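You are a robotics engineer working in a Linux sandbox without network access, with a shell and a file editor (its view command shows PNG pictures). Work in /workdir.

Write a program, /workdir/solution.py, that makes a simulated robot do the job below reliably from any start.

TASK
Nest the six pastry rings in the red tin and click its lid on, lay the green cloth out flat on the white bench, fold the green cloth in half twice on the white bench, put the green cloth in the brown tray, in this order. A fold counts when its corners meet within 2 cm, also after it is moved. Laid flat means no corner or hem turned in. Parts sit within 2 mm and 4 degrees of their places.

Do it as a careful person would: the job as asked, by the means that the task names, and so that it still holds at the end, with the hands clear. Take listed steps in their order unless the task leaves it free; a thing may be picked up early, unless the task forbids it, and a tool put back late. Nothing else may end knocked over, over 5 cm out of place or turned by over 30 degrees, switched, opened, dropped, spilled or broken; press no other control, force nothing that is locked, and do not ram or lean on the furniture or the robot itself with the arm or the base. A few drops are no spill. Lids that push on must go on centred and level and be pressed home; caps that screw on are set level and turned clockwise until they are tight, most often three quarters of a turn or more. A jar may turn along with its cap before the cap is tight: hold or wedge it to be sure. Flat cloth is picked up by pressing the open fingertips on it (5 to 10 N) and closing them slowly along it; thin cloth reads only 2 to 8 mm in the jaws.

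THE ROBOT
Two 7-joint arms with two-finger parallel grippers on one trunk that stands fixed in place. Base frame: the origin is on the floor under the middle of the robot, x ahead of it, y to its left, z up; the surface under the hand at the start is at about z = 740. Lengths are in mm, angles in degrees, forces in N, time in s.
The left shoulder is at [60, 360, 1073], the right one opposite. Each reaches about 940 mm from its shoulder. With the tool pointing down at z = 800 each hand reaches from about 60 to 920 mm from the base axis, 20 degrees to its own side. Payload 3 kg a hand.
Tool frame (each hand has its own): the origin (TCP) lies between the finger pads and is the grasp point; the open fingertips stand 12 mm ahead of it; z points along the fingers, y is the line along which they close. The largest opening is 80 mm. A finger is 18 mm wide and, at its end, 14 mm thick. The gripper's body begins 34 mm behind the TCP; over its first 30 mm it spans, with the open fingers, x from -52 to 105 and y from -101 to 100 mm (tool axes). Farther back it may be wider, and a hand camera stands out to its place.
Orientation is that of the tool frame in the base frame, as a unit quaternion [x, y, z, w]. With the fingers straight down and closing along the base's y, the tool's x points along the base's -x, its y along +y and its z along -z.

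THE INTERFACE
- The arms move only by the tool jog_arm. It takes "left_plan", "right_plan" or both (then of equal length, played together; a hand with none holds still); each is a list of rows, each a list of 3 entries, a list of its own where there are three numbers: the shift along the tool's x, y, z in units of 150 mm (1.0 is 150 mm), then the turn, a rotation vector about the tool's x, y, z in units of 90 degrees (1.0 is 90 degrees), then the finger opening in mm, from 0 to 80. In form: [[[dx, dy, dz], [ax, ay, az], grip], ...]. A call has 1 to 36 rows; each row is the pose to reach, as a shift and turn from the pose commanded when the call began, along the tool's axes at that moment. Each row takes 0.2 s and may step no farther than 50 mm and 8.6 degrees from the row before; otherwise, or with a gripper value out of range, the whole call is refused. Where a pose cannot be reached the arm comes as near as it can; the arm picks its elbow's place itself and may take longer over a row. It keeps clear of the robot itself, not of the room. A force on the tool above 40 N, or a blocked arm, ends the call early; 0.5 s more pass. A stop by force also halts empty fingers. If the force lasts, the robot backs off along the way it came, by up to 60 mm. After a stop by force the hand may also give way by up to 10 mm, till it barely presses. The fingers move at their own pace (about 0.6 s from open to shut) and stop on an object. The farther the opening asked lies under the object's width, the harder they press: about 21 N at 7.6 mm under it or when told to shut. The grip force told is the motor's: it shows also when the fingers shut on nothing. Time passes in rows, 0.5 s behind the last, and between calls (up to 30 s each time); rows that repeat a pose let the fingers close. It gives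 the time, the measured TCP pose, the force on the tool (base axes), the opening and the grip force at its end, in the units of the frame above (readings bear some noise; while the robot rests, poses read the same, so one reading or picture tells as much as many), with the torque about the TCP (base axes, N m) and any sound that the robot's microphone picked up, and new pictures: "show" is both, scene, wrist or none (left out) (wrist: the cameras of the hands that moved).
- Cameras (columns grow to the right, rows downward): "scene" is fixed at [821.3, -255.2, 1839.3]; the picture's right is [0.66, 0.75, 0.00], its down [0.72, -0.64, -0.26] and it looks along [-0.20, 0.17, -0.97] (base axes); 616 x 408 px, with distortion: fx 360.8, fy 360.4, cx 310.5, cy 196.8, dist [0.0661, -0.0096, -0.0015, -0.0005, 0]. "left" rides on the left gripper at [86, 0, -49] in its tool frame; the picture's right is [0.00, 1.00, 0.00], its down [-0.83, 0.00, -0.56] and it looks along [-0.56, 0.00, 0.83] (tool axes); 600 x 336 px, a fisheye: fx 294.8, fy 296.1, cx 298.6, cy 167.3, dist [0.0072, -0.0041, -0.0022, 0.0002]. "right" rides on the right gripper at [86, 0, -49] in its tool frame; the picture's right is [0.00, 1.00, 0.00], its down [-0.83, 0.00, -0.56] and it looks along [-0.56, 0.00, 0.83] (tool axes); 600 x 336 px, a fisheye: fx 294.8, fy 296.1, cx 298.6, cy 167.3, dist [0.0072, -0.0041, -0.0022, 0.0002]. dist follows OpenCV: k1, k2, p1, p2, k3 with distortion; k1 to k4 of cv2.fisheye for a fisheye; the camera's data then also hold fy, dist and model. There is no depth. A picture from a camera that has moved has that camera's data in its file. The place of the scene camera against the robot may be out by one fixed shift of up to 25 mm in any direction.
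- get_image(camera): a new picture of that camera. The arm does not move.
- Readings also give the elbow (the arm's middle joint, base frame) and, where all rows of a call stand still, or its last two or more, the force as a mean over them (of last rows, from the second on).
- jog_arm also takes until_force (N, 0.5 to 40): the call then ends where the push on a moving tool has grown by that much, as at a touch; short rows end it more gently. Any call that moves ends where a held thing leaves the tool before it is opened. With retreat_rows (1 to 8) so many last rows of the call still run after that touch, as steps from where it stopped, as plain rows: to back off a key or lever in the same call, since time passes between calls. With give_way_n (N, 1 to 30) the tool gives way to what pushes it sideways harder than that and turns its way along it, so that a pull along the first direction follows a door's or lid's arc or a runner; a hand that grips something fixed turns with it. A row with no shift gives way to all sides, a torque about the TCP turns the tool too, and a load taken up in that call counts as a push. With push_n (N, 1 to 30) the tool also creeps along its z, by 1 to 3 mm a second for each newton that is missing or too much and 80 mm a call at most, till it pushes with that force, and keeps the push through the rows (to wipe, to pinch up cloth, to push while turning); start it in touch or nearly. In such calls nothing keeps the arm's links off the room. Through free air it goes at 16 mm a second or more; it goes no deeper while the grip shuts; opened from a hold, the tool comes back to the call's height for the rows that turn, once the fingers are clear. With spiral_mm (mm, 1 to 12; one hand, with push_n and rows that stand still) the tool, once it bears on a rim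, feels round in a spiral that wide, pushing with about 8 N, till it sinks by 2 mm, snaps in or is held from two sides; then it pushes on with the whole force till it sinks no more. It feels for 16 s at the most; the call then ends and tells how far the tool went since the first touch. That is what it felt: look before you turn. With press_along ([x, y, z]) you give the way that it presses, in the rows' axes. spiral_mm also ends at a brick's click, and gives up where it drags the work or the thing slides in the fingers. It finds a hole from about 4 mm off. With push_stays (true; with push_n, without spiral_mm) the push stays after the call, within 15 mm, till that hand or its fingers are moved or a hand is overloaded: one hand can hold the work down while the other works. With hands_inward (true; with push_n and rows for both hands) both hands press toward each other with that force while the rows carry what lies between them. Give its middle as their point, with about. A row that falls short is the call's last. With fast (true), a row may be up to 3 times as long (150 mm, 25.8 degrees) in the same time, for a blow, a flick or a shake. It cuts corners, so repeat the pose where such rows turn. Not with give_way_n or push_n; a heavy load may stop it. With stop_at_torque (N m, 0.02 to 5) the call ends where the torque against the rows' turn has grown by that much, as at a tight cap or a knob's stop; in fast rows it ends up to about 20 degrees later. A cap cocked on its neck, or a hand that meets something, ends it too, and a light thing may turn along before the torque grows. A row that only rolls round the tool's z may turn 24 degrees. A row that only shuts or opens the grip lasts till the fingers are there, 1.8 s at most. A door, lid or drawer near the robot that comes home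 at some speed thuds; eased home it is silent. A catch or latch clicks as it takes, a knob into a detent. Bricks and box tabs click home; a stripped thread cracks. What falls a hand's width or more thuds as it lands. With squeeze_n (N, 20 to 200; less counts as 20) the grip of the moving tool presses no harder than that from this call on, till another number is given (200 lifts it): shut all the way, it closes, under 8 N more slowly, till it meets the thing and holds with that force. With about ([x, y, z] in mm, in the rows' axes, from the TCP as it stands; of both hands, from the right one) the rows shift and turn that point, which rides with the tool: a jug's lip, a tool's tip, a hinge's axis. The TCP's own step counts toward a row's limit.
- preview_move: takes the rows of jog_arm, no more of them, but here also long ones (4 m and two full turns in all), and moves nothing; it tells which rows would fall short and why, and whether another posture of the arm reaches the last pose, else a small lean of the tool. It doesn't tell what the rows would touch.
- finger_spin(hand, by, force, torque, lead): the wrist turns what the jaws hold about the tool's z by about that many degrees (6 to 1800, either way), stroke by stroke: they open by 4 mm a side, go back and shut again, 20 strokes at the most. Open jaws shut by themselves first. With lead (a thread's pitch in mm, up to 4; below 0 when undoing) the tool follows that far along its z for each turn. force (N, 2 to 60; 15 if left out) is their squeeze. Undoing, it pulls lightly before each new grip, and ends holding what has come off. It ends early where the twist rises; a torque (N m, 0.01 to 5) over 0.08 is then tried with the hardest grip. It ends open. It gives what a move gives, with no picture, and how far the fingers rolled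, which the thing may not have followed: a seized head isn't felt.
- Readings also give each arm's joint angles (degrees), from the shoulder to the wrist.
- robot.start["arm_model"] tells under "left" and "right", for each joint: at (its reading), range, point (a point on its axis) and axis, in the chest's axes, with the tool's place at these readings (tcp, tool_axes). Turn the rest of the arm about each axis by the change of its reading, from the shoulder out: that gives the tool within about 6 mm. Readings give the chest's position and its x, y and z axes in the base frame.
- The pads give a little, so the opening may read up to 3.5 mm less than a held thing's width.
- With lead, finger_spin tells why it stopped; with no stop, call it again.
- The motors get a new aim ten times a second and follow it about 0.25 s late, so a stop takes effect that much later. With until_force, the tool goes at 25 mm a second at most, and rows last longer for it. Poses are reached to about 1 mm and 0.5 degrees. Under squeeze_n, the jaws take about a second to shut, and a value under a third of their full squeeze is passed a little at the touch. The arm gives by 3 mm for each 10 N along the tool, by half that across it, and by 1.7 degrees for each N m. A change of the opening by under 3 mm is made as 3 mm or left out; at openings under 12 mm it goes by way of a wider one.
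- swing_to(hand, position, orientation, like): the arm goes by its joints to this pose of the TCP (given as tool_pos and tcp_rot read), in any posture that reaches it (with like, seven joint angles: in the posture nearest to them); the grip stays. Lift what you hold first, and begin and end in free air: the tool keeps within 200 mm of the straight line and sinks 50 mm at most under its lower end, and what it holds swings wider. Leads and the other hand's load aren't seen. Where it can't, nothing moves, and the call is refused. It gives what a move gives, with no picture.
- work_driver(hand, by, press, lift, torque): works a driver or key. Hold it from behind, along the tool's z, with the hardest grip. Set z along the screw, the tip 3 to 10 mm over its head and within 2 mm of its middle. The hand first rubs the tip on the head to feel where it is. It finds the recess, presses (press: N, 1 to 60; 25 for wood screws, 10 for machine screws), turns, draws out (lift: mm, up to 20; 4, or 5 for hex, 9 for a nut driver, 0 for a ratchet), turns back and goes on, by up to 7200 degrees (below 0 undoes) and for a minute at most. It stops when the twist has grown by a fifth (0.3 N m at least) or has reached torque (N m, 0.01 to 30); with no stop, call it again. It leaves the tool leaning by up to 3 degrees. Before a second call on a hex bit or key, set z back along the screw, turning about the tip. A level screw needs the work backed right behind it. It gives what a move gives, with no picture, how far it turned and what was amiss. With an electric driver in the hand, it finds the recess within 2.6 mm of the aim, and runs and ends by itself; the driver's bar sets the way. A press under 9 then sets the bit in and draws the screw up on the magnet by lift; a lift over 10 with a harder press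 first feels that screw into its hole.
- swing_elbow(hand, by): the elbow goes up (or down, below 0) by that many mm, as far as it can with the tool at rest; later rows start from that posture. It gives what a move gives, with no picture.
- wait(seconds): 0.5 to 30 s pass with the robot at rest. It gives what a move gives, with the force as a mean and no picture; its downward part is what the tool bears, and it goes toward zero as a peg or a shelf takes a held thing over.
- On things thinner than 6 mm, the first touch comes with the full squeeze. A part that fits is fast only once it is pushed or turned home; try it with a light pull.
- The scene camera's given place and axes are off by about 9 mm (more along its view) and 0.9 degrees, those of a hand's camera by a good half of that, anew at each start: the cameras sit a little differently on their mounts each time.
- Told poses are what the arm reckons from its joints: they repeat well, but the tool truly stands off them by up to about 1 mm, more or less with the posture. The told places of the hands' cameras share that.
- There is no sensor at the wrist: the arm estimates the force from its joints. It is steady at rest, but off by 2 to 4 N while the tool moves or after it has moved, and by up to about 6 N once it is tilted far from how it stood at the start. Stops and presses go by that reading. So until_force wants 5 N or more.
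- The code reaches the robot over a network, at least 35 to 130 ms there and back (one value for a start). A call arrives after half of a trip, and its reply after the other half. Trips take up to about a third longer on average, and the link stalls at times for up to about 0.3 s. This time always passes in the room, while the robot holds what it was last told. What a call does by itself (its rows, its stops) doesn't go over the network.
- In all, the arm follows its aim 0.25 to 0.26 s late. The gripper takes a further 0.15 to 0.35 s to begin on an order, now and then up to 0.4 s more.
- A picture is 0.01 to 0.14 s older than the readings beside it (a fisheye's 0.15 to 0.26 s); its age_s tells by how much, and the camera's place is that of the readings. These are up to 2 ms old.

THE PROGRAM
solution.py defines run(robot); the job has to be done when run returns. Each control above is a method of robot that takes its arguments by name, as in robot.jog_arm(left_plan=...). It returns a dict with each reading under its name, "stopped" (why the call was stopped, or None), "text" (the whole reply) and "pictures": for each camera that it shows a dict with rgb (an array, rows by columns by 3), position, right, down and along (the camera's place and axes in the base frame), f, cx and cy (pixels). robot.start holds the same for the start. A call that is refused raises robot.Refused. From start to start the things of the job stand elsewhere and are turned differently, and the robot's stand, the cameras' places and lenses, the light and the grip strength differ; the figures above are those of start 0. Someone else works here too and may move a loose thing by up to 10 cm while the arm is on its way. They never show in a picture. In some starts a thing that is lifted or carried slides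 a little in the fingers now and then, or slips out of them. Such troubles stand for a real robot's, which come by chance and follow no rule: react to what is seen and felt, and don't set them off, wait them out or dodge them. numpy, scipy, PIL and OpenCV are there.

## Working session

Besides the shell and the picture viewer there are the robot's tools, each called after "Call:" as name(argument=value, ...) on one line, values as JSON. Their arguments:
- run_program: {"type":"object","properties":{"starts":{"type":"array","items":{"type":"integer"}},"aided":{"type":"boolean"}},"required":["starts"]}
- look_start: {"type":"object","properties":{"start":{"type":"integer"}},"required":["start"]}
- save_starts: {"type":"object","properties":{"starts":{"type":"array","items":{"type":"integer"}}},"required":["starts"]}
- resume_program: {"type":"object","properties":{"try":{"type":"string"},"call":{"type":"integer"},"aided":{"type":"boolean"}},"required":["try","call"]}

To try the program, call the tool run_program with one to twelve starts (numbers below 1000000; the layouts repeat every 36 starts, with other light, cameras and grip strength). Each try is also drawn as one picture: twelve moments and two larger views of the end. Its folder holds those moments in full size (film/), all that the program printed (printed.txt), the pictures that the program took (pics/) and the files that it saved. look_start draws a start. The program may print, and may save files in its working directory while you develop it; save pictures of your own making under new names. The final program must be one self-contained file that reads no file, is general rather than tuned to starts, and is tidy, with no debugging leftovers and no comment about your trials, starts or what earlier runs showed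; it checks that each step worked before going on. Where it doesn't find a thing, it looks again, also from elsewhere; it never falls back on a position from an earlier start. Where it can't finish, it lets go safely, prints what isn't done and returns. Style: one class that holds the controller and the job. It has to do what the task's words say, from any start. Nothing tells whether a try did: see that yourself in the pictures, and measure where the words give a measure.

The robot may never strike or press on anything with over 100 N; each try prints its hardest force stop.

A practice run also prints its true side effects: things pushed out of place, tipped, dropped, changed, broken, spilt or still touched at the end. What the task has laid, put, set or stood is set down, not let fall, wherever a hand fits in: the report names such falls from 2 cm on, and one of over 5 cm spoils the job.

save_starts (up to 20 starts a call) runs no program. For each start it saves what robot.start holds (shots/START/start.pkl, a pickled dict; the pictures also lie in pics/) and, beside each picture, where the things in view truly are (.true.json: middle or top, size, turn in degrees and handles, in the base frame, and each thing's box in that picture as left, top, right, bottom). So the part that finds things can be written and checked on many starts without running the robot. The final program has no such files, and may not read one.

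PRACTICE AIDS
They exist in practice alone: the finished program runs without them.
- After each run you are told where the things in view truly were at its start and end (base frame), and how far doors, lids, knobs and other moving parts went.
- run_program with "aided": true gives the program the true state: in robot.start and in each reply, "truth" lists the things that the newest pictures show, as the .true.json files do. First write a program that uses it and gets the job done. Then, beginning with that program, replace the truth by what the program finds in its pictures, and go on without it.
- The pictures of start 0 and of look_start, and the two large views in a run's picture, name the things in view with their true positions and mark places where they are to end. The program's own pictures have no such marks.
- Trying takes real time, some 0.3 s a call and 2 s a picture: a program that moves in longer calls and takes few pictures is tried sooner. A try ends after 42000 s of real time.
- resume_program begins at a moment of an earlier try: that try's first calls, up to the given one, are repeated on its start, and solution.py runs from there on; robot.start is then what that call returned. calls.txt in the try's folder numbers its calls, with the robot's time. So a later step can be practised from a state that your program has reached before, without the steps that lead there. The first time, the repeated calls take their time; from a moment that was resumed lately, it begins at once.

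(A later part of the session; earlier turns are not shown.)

View /workdir/view/a.png

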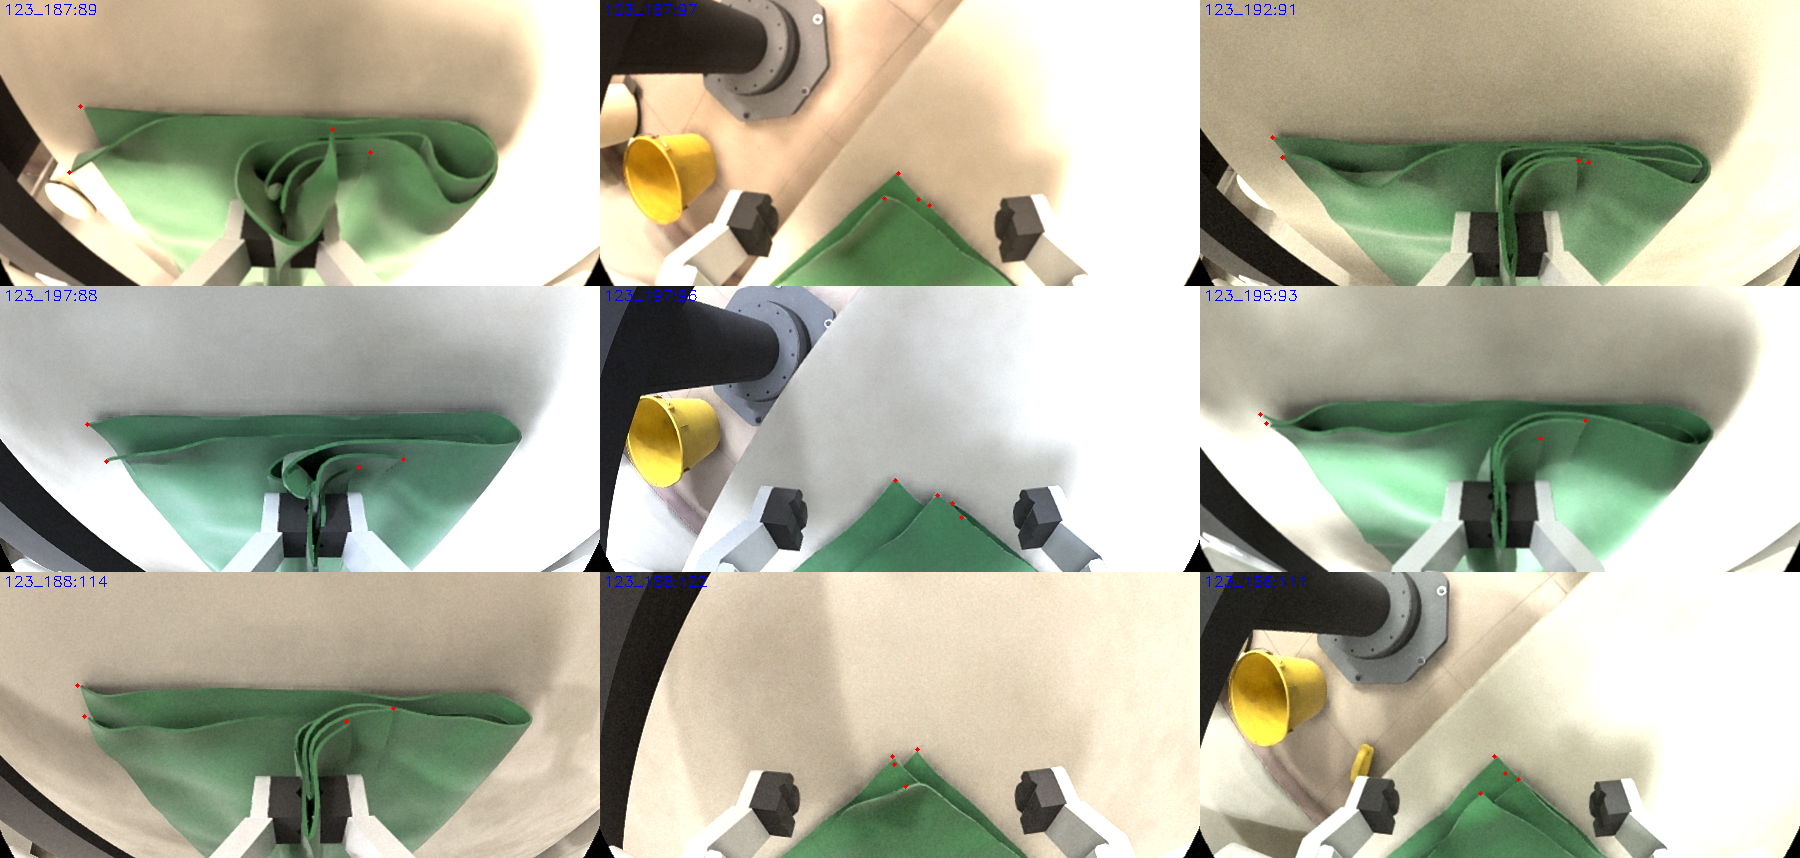

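```bash
cd /workdir && awk '/REDO/{f=1} f' runs/123_start199/log.txt | grep '^\[' | cut -c1-95 | head -62; for d in runs/123_*; do grep -H "FAILED\|STRAIGHTEN\| ! " $d/log.txt | grep -v "snap" | sed -e 's/runs.123_start//; s/.log.txt//; s/the force on the tool passed its limit//; s/(the readings.*//' | cut -c1-190; done
```

```text
[772s p99] MARK REDO more data
[778s p99] put_down 
[785s p100] cloth_outline area 46 (407,-110 a99 b4) (588,-127 a85 b4) (605,127 a86 b4) (425,140
[785s p100] choose_edge none
[799s p100] touch left z 757.2 Fz 3
[807s p100] pinch left [ 579.4  104.   757.3 -140.4    0.5    0. ] Fz 7 gap 6.1
[807s p100] take_anywhere 
[816s p100] trail left 602 gap 2.9
[819s p101] cloth_outline area 23 (595,283 a86 b4) (657,455 a120 b4) (621,498 a122 b5) (512,492
[830s p101] trail left 378 gap 2.9
[834s p102] cloth_outline area 37 (554,7 a96 b4) (661,153 a105 b3) (588,355 a115 b2) (551,360 a
[842s p102] touch right z 755.3 Fz 2
[845s p102]   ! stopped in row 8 (right hand): the held thing left the tool; the commanded pose
[845s p102] pinch right [559.3  40.8 756.   82.3  -0.2  -0.2] Fz 3 gap 13.6
[868s p102] trail right 602 gap 2.3
[871s p103] cloth_outline area 44 (524,-427 a88 b3) (654,-434 a89 b1) (657,-74 a108 b8) (620,-6
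[882s p103] trail right 487 gap 2.3
[886s p104] cloth_outline area 63 (549,-424 a103 b3) (607,-427 a106 b2) (635,72 a90 b3)
[894s p104] touch left z 755.3 Fz 2
[902s p104] pinch left [635.7  38.  755.1 -87.7   0.1  -0.1] Fz 7 gap 5.2
[910s p104] stretch 397 gaps 2.6 2.3 F [ 0.6 -3.9  0.5] [-0.4  3.9  0.5]
[926s p104] trail left 602 gap 2.6
[930s p105] cloth_outline area 96 (664,-51 a83 b4) (660,507 a92 b2) (506,498 a102 b4)
[939s p105] touch right z 753.2 Fz 1
[944s p105] pinch right [651.5 -19.4 752.9 114.7   0.1  -0.3] Fz 7 gap 2.3
[951s p105] stretch 564 gaps 2.6 2.3 F [ 1.3 -1.7  0.1] [-0.4 -0.5  0.5]
[959s p105] lay gaps 2.6 2.3 [451.3 320.9 762.4 -90.2   0.1   0.6] [ 451.3 -244.1  762.2   90.2
[970s p105]   ! stopped in row 3 (left hand): the force on the tool passed its limit at 59 N (t
[971s p105] lay_by_diagonal 
[980s p105] STRAIGHTEN left [-143,51,131,150,-37,73,14] [7,8,7,154,-4,17,-71] [-17,-33,0,152,0,
[984s p106] cloth_outline area 99 (433,-266 a76 b5) (702,-62 a90 b4) (697,110 a88 b4) (442,327 
[994s p108] choose_edge [442.  327.1] [702.  -62.3] way 1.0 flaw 45 
[1008s p110] touch right z 753.3 Fz 1
[1012s p110] pinch right [669.1 -56.  753.  170.5   0.5  -0. ] Fz 5 gap 2.6
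[1018s p110] touch left z 753.8 Fz 3
[1021s p110] pinch left [447.4 293.4 753.5 -82.5  -0.1   0.2] Fz 9 gap 2.6
[1028s p110] stretch 431 gaps 2.6 2.6 F [ 0.5 -1.   0.9] [-0.7  0.2 -0.4]
[1037s p110] lay gaps 2.6 2.6 [ 746.4  292.1  762.4 -136.7   -0.1    0.2] [ 730.7 -139.7  761.9
[1056s p110] lay_by_edge 
[1066s p111] cloth_outline area 169 (413,-150 a95 b2) (758,-174 a92 b1) (784,264 a136 b4) (762,
[1073s p112] cloth_outline area 170 (413,-150 a95 b2) (760,-172 a90 b1) (782,322 a80 b2) (449,3
[1073s p112] spread 
[1073s p113] MARK flat own [[448,340,743],[780,317,741],[761,-172,746],[412,-148,747]] nn 350 a
[1080s p117] MARK inspect 1 1 est 0 P 1.00 true 0 xy 0 err [[0,0,0]]
[1089s p120] MARK inspect -1 1 est 0 P 1.00 true 0 xy 0 err [[1,0,5]]
[1089s p120] plan 0 177 194
[1108s p122] touch left z 755.6 Fz 1 right z 755.7 Fz 1
[1114s p122] pinch left [443.6 -65.3 755.1  -3.2  -8.   -0.6] Fz 11 gap 2.9 right [743.  -85.6 
[1114s p123]   pinched L[445,334,3] T-L[-28,-415,-2] l[780,313,1] t-l[-13,-415,4] nn 416 top 31
[1120s p125] cloth_outline area 95 (398,-120 a95 b6) (749,-139 a86 b3) (749,141 a82 b3) (409,14
[1129s p128]   released L[412,145,3] T-L[-16,-113,3] l[750,138,3] t-l[-5,-87,15] nn 114 top 18
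[1136s p128] touch left z 756.5 Fz 3 right z 755.7 Fz 1
[1144s p129]   ironed L[407,143,2] T-L[-9,-6,1] l[747,148,2] t-l[-14,-72,27] nn 78 top 29
[1150s p129] touch left z 756.7 Fz 2 right z 755.5 Fz -0
[1158s p130]   ironed L[404,138,1] T-L[-12,-2,2] l[750,148,1] t-l[-25,11,5] nn 28 top 18
[1160s p130] fold_over 
[1160s p131] MARK fold1 L[404,138,1] T-L[-12,-2,2] l[750,148,1] t-l[-25,11,5] nn 28 top 18
[1168s p132] cloth_outline area 87 (397,-107 a89 b3) (758,-86 a85 b3) (729,156 a96 b6) (394,137
[1179s p135] MARK inspect 1 2 est 19 P 0.57 true 12 xy 12 err [[8,2,1],[1,0,1]]
[1188s p138] MARK inspect -1 2 est 36 P 0.05 true 28 xy 27 err [[1,-6,1],[2,-1,-1]]
[1188s p138] MARK REDO apart
[1194s p138] put_down 
180:[410s p50] STRAIGHTEN left [-143,50,132,149,-36,73,13] [-23,19,34,142,-26,23,-56] [-18,-33,0,152,0,61,-18] [-23,19,34,142,-26,23,-56]
180:[1030s p102] STRAIGHTEN left [-140,53,130,149,-39,75,15] [1,15,12,143,-9,21,-67] [-19,-33,1,152,0,60,-18] [1,15,12,143,-9,21,-67]
180:[1213s p119]   ! left hand out of reach, approached as far as the arm can: row 1 (row 1: the arm would meet the other arm; short by 5.0 mm and 0.0 degrees)
180:[1241s p127]   ! left hand out of reach, approached as far as the arm can: row 1 (row 1: the arm would meet the other arm; short by 19.0 mm and 1.0 degrees)
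180:[1242s p127]   ! left hand out of reach, approached as far as the arm can: row 2 (row 2: the arm would meet the other arm; short by 14.0 mm and 0.0 degrees)
180:[1244s p127]   ! left hand out of reach, approached as far as the arm can: row 1 (row 1: the arm would meet the other arm; short by 13.0 mm and 0.0 degrees)
180:[1300s p134]   ! left hand out of reach, approached as far as the arm can: row 13 (row 13: the arm is stretched; short by 21.0 mm and 5.0 degrees)
181:[76s p16]   ! stopped in row 1 (left hand): the held thing left the tool; the commanded pose is now the measured one
181:[76s p16] nest_ring FAILED the teal ring did not go into its seat
181:[102s p21]   ! stopped in row 4 (left hand): the held thing left the tool; the commanded pose is now the measured one
181:[102s p21] nest_ring FAILED the pink ring slipped
181:[201s p37]   ! stopped in row 6 (left hand): the held thing left the tool; the commanded pose is now the measured one
181:[201s p37] nest_ring FAILED the yellow ring slipped
181:[378s p62] STRAIGHTEN left [-102,-35,133,116,37,44,-23] [10,-36,-26,151,-17,63,-3] [31,10,1,112,0,56,1] [10,-36,-26,151,-17,63,-3]
181:[723s p75] STRAIGHTEN left [-127,-48,130,73,37,104,3] [0,7,0,132,0,40,-81] [17,36,3,71,8,100,20] [0,7,0,132,0,40,-82]
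181:[737s p76]   ! stopped in row 10 (left hand):  at 40 N 
181:[1291s p129] STRAIGHTEN right [-51,-39,31,152,21,64,-35] [35,-51,-47,151,-36,72,13] [-51,-39,31,152,21,64,-35] [-18,-34,0,153,0,60,-18]
183:[44s p10] STRAIGHTEN left [-84,-62,55,148,47,82,-58] [-1,-34,-15,152,-9,61,-9] [-17,-33,0,152,0,60,-17] [-1,-34,-15,152,-9,61,-9]
183:[419s p51] STRAIGHTEN left [-102,30,96,156,-51,39,-65] [-38,-36,19,152,12,62,-28] [3,-26,-1,153,0,52,-101] [-38,-36,19,152,12,62,-28]
183:[899s p94] lay_by_edge FAILED the cloth has been moved
183:[925s p99] lay_by_edge FAILED the cloth has been moved
183:[951s p104] lay_by_edge FAILED the cloth has been moved
183:[996s p105] STRAIGHTEN left [-124,-49,126,73,40,105,1] [-22,8,20,132,-4,39,-78] [17,35,4,72,8,99,20] [-22,8,20,132,-4,39,-78]
183:[1026s p107]   ! stopped in row 4 (left hand):  at 52 N 
183:[1130s p109] STRAIGHTEN right [-55,-40,34,151,23,65,-38] [-115,-45,123,59,43,110,20] [-55,-40,34,151,23,65,-38] [27,34,10,61,5,101,37]
183:[1462s p125] STRAIGHTEN left [-86,20,81,148,-37,34,-26] [12,-38,-27,152,-18,64,-2] [0,-15,0,143,0,52,-52] [12,-38,-27,152,-18,64,-2]
186:[318s p47] STRAIGHTEN left [-99,-31,134,121,34,40,-77] [9,-37,-25,152,-16,63,-3] [34,7,0,117,0,55,-53] [9,-37,-25,152,-16,63,-3]
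186:[428s p50]   ! stopped in row 3 (left hand):  at 54 N 
186:[703s p62] STRAIGHTEN left [-124,-51,123,72,42,107,1] [5,6,-7,133,0,39,-82] [17,36,3,72,8,99,20] [5,6,-7,133,0,39,-82]
186:[921s p81] STRAIGHTEN right [7,23,40,126,-37,34,73] [158,-64,-120,73,-49,77,-140] [7,23,40,126,-37,34,73] [13,38,3,68,0,80,-162]
186:[1106s p109] STRAIGHTEN left [-99,-47,126,116,31,66,-38] [31,-46,-44,150,-33,70,10] [45,9,-16,112,-4,84,-15] [31,-46,-44,150,-33,70,10]
186:[1193s p120] STRAIGHTEN right [17,-39,-32,151,-22,64,0] [32,-47,-45,150,-33,70,11] [17,-39,-32,151,-22,64,0] [-18,-33,0,152,0,60,-17]
187:[694s p98] STRAIGHTEN left [-133,60,125,148,-45,80,20] [21,-42,-36,152,-25,66,4] [-17,-33,0,152,0,61,-18] [21,-42,-36,152,-25,66,4]
187:[777s p101]   ! stopped in row 3 (right hand): the held thing left the tool; the commanded pose is now the measured one
187:[780s p101] lay_by_diagonal FAILED the cloth slipped
187:[956s p106]   ! stopped in row 3 (left hand):  at 40 N 
187:[979s p107] STRAIGHTEN left [-133,-66,132,64,47,97,0] [4,-35,-21,151,-13,63,-5] [17,35,2,72,8,92,17] [4,-36,-21,152,-14,63,-5]
187:[1116s p115] STRAIGHTEN right [-20,-33,2,152,1,61,-19] [33,-48,-46,150,-34,71,11] [-20,-33,2,152,1,61,-19] [-18,-33,0,152,0,60,-18]
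187:[1317s p123]   ! stopped in row 3 (left hand): the held thing left the tool; the commanded pose is now the measured one
187:[1317s p123] stretch FAILED the cloth slipped
187:[1317s p123] lay_by_edge FAILED the cloth slipped
187:[1381s p124] STRAIGHTEN left [-143,51,131,150,-37,73,13] [-30,20,42,144,-34,24,-47] [-18,-33,0,153,0,60,-18] [-30,20,42,144,-34,24,-47]
188:[42s p10] STRAIGHTEN left [-79,-57,52,149,43,78,-54] [-6,-34,-10,152,-6,61,-12] [-18,-34,0,153,0,60,-18] [-6,-34,-10,152,-6,61,-12]
188:[172s p30] nest_ring FAILED the yellow ring did not go into its seat
188:[251s p41] STRAIGHTEN left [-87,-3,109,163,3,25,-11] [-2,-35,-14,153,-9,61,-10] [19,-31,0,155,-1,66,-9] [-2,-35,-14,153,-9,61,-10]
188:[313s p50]   ! stopped in row 4 (left hand): the held thing left the tool; the commanded pose is now the measured one
188:[313s p50] close_tin FAILED the lid slipped
188:[362s p60]   ! stopped in row 9 (left hand): the held thing left the tool; the commanded pose is now the measured one
188:[597s p71]   ! stopped in row 3 (left hand):  at 40 N 
188:[610s p71] STRAIGHTEN right [-15,-33,-1,152,-1,60,-17] [-98,-34,117,80,37,102,20] [-15,-33,-1,152,-1,60,-17] [28,21,11,82,8,93,37]
188:[811s p92] STRAIGHTEN right [49,13,8,133,-17,28,68] [136,-57,-111,103,-53,70,-131] [49,13,8,133,-17,28,68] [4,17,8,101,0,68,-162]
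188:[1085s p126]   ! stopped in row 3 (left hand): the held thing left the tool; the commanded pose is now the measured one
188:[1088s p126] lay_by_diagonal FAILED the cloth slipped
188:[1101s p126] STRAIGHTEN left [-139,54,129,149,-40,75,16] [13,6,-3,135,0,37,-69] [-17,-33,0,152,0,60,-17] [13,6,-3,135,0,37,-69]
188:[1356s p136] STRAIGHTEN left [-140,53,129,149,-39,75,15] [-62,26,96,110,-27,74,-47] [-17,-33,0,152,0,60,-18] [-62,26,96,110,-27,74,-47]
188:[1405s p138] lay_by_diagonal FAILED the cloth is tangled
188:[1428s p138] STRAIGHTEN right [-34,9,24,131,-6,40,-85] [-126,-54,129,61,44,108,10] [-34,9,24,131,-6,40,-85] [20,43,8,60,7,103,27]
190:[34s p8] STRAIGHTEN left [-79,-57,52,149,43,78,-54] [-1,-34,-16,152,-10,61,-9] [-18,-33,0,152,0,61,-18] [-1,-34,-16,152,-10,61,-9]
190:[432s p50] STRAIGHTEN left [-144,50,131,150,-37,72,13] [-12,10,27,153,-15,17,-61] [-17,-33,0,152,0,60,-18] [-12,10,27,153,-15,17,-61]
190:[538s p59]   ! stopped in row 1 (left hand):  at 46 N 
190:[738s p68]   ! stopped in row 9 (left hand): the held thing left the tool; the commanded pose is now the measured one
190:[957s p75] STRAIGHTEN left [-144,50,132,150,-36,72,13] [-27,11,37,154,-23,18,-58] [-18,-33,0,152,0,61,-18] [-27,11,37,154,-23,18,-58]
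190:[1272s p91]   ! stopped in row 4 (left hand): the held thing left the tool; the commanded pose is now the measured one
192:[140s p25]   ! stopped in row 7 (left hand): the held thing left the tool; the commanded pose is now the measured one
192:[140s p25] nest_ring FAILED the orange ring slipped
192:[423s p54] STRAIGHTEN left [-142,52,131,150,-38,74,15] [-21,16,32,146,-24,21,-56] [-19,-34,1,153,0,60,-18] [-20,16,32,146,-24,21,-56]
192:[737s p97] STRAIGHTEN right [-50,-38,29,151,20,64,-35] [34,-49,-47,150,-35,71,12] [-50,-38,29,151,20,64,-35] [-17,-33,0,153,0,60,-18]
192:[867s p103] STRAIGHTEN left [-143,50,132,150,-36,72,14] [-12,17,27,144,-21,21,-55] [-18,-33,0,152,0,60,-17] [-12,17,27,144,-21,21,-55]
192:[1191s p135] STRAIGHTEN right [-4,-34,-12,152,-7,61,-11] [45,-57,-53,148,-43,79,19] [-4,-34,-12,152,-7,61,-11] [-17,-33,0,152,0,61,-18]
193:[99s p18] STRAIGHTEN left [-143,50,132,150,-37,73,13] [0,-34,-17,152,-11,61,-8] [-18,-33,1,152,0,60,-17] [0,-34,-17,152,-11,61,-8]
193:[303s p43] close_tin FAILED the lid did not go into its seat
193:[390s p53] STRAIGHTEN left [-86,-26,128,131,35,36,-35] [-4,-34,-13,153,-8,61,-10] [34,0,6,127,0,53,-10] [-4,-34,-13,152,-8,61,-10]
193:[584s p59] STRAIGHTEN left [-124,-50,124,73,41,106,1] [-24,7,22,132,-4,40,-78] [17,35,4,72,8,100,21] [-24,7,22,132,-4,40,-78]
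193:[629s p60]   ! stopped in row 3 (left hand):  at 62 N 
193:[731s p66] STRAIGHTEN left [-129,-42,118,66,35,109,-3] [4,-36,-21,152,-13,62,-5] [10,29,3,68,3,101,15] [4,-36,-21,152,-13,62,-5]
193:[948s p75] STRAIGHTEN right [-35,-34,16,152,10,61,-26] [-98,18,106,159,-36,31,-43] [-35,-34,16,152,10,61,-26] [15,-27,0,154,0,52,-69]
193:[1204s p84] STRAIGHTEN left [-143,50,132,150,-36,73,13] [13,7,4,157,-1,15,-70] [-18,-33,0,152,0,61,-18] [13,7,4,157,-1,15,-70]
193:[1250s p89]   ! stopped in row 12 (right hand):  at 51 N 
193:[1361s p94]   ! stopped in row 5 (left hand):  at 51 N 
195:[34s p8] STRAIGHTEN left [-82,-60,54,149,46,81,-57] [-6,-34,-10,152,-6,61,-12] [-17,-33,0,152,0,60,-18] [-6,-34,-10,152,-6,61,-12]
195:[423s p51]   ! stopped in row 3 (left hand):  at 52 N 
195:[432s p51] STRAIGHTEN left [-143,50,132,150,-36,73,13] [-35,14,46,152,-30,20,-50] [-18,-33,0,152,0,61,-17] [-35,14,46,152,-30,20,-50]
195:[829s p99] STRAIGHTEN right [-43,-37,24,152,15,63,-31] [38,-53,-49,150,-38,75,15] [-43,-37,24,152,15,63,-31] [-17,-34,0,153,0,61,-17]
195:[970s p107] STRAIGHTEN left [-139,54,129,149,-40,76,16] [-36,28,71,95,-24,73,-51] [-18,-33,0,152,0,61,-18] [-36,28,71,95,-24,73,-51]
195:[1039s p109] STRAIGHTEN right [-36,9,27,131,-6,39,-84] [-127,-55,130,60,44,109,10] [-36,9,27,131,-6,39,-84] [21,43,7,59,8,103,28]
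197:[34s p8] STRAIGHTEN left [-79,-58,52,149,43,78,-54] [-4,-34,-13,152,-8,61,-10] [-17,-34,0,153,0,60,-17] [-4,-34,-13,152,-8,61,-10]
197:[408s p48] STRAIGHTEN left [-141,52,131,150,-38,74,15] [-21,11,34,153,-21,17,-56] [-17,-34,0,152,0,61,-16] [-21,11,34,153,-21,17,-56]
197:[510s p57]   ! stopped in row 1 (left hand):  at 49 N 
197:[654s p78] STRAIGHTEN right [-24,-33,6,152,3,61,-20] [42,-56,-52,149,-41,77,17] [-24,-33,6,152,3,61,-20] [-17,-33,0,152,0,60,-18]
197:[756s p93] STRAIGHTEN left [-68,-48,45,150,34,71,-47] [-7,8,33,150,9,20,-69] [-17,-33,0,152,0,61,-17] [-7,8,33,150,9,20,-69]
197:[974s p106] STRAIGHTEN right [-48,-37,28,151,19,63,-33] [-90,10,100,155,-23,28,-28] [-48,-38,28,151,19,63,-33] [14,-21,0,149,0,51,-44]
197:[1080s p112]   ! stopped in row 9 (left hand): the held thing left the tool; the commanded pose is now the measured one
197:[1218s p117] STRAIGHTEN left [-118,-28,132,142,49,26,36] [29,-45,-42,151,-31,68,8] [5,-13,0,141,0,51,70] [29,-45,-42,151,-31,68,8]
199:[34s p7] STRAIGHTEN left [-84,22,83,146,-92,16,-103] [-6,-34,-11,152,-7,61,-11] [17,-15,-12,154,-23,11,-155] [-6,-34,-11,152,-7,61,-11]
199:[276s p41]   ! stopped in row 3 (left hand): the held thing left the tool; the commanded pose is now the measured one
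199:[276s p41] close_tin FAILED the lid slipped
199:[361s p50]   ! stopped in row 2 (right hand): the held thing left the tool; the commanded pose is now the measured one
199:[361s p50] trail FAILED the cloth slipped
199:[361s p50] lay_by_diagonal FAILED the cloth slipped
199:[472s p53] STRAIGHTEN left [-143,51,131,150,-37,73,13] [-26,11,36,154,-22,17,-59] [-18,-33,0,152,0,61,-18] [-26,11,36,154,-22,17,-59]
199:[845s p102]   ! stopped in row 8 (right hand): the held thing left the tool; the commanded pose is now the measured one
199:[970s p105]   ! stopped in row 3 (left hand):  at 59 N 
199:[980s p105] STRAIGHTEN left [-143,51,131,150,-37,73,14] [7,8,7,154,-4,17,-71] [-17,-33,0,152,0,60,-17] [7,8,7,154,-4,17,-71]
```

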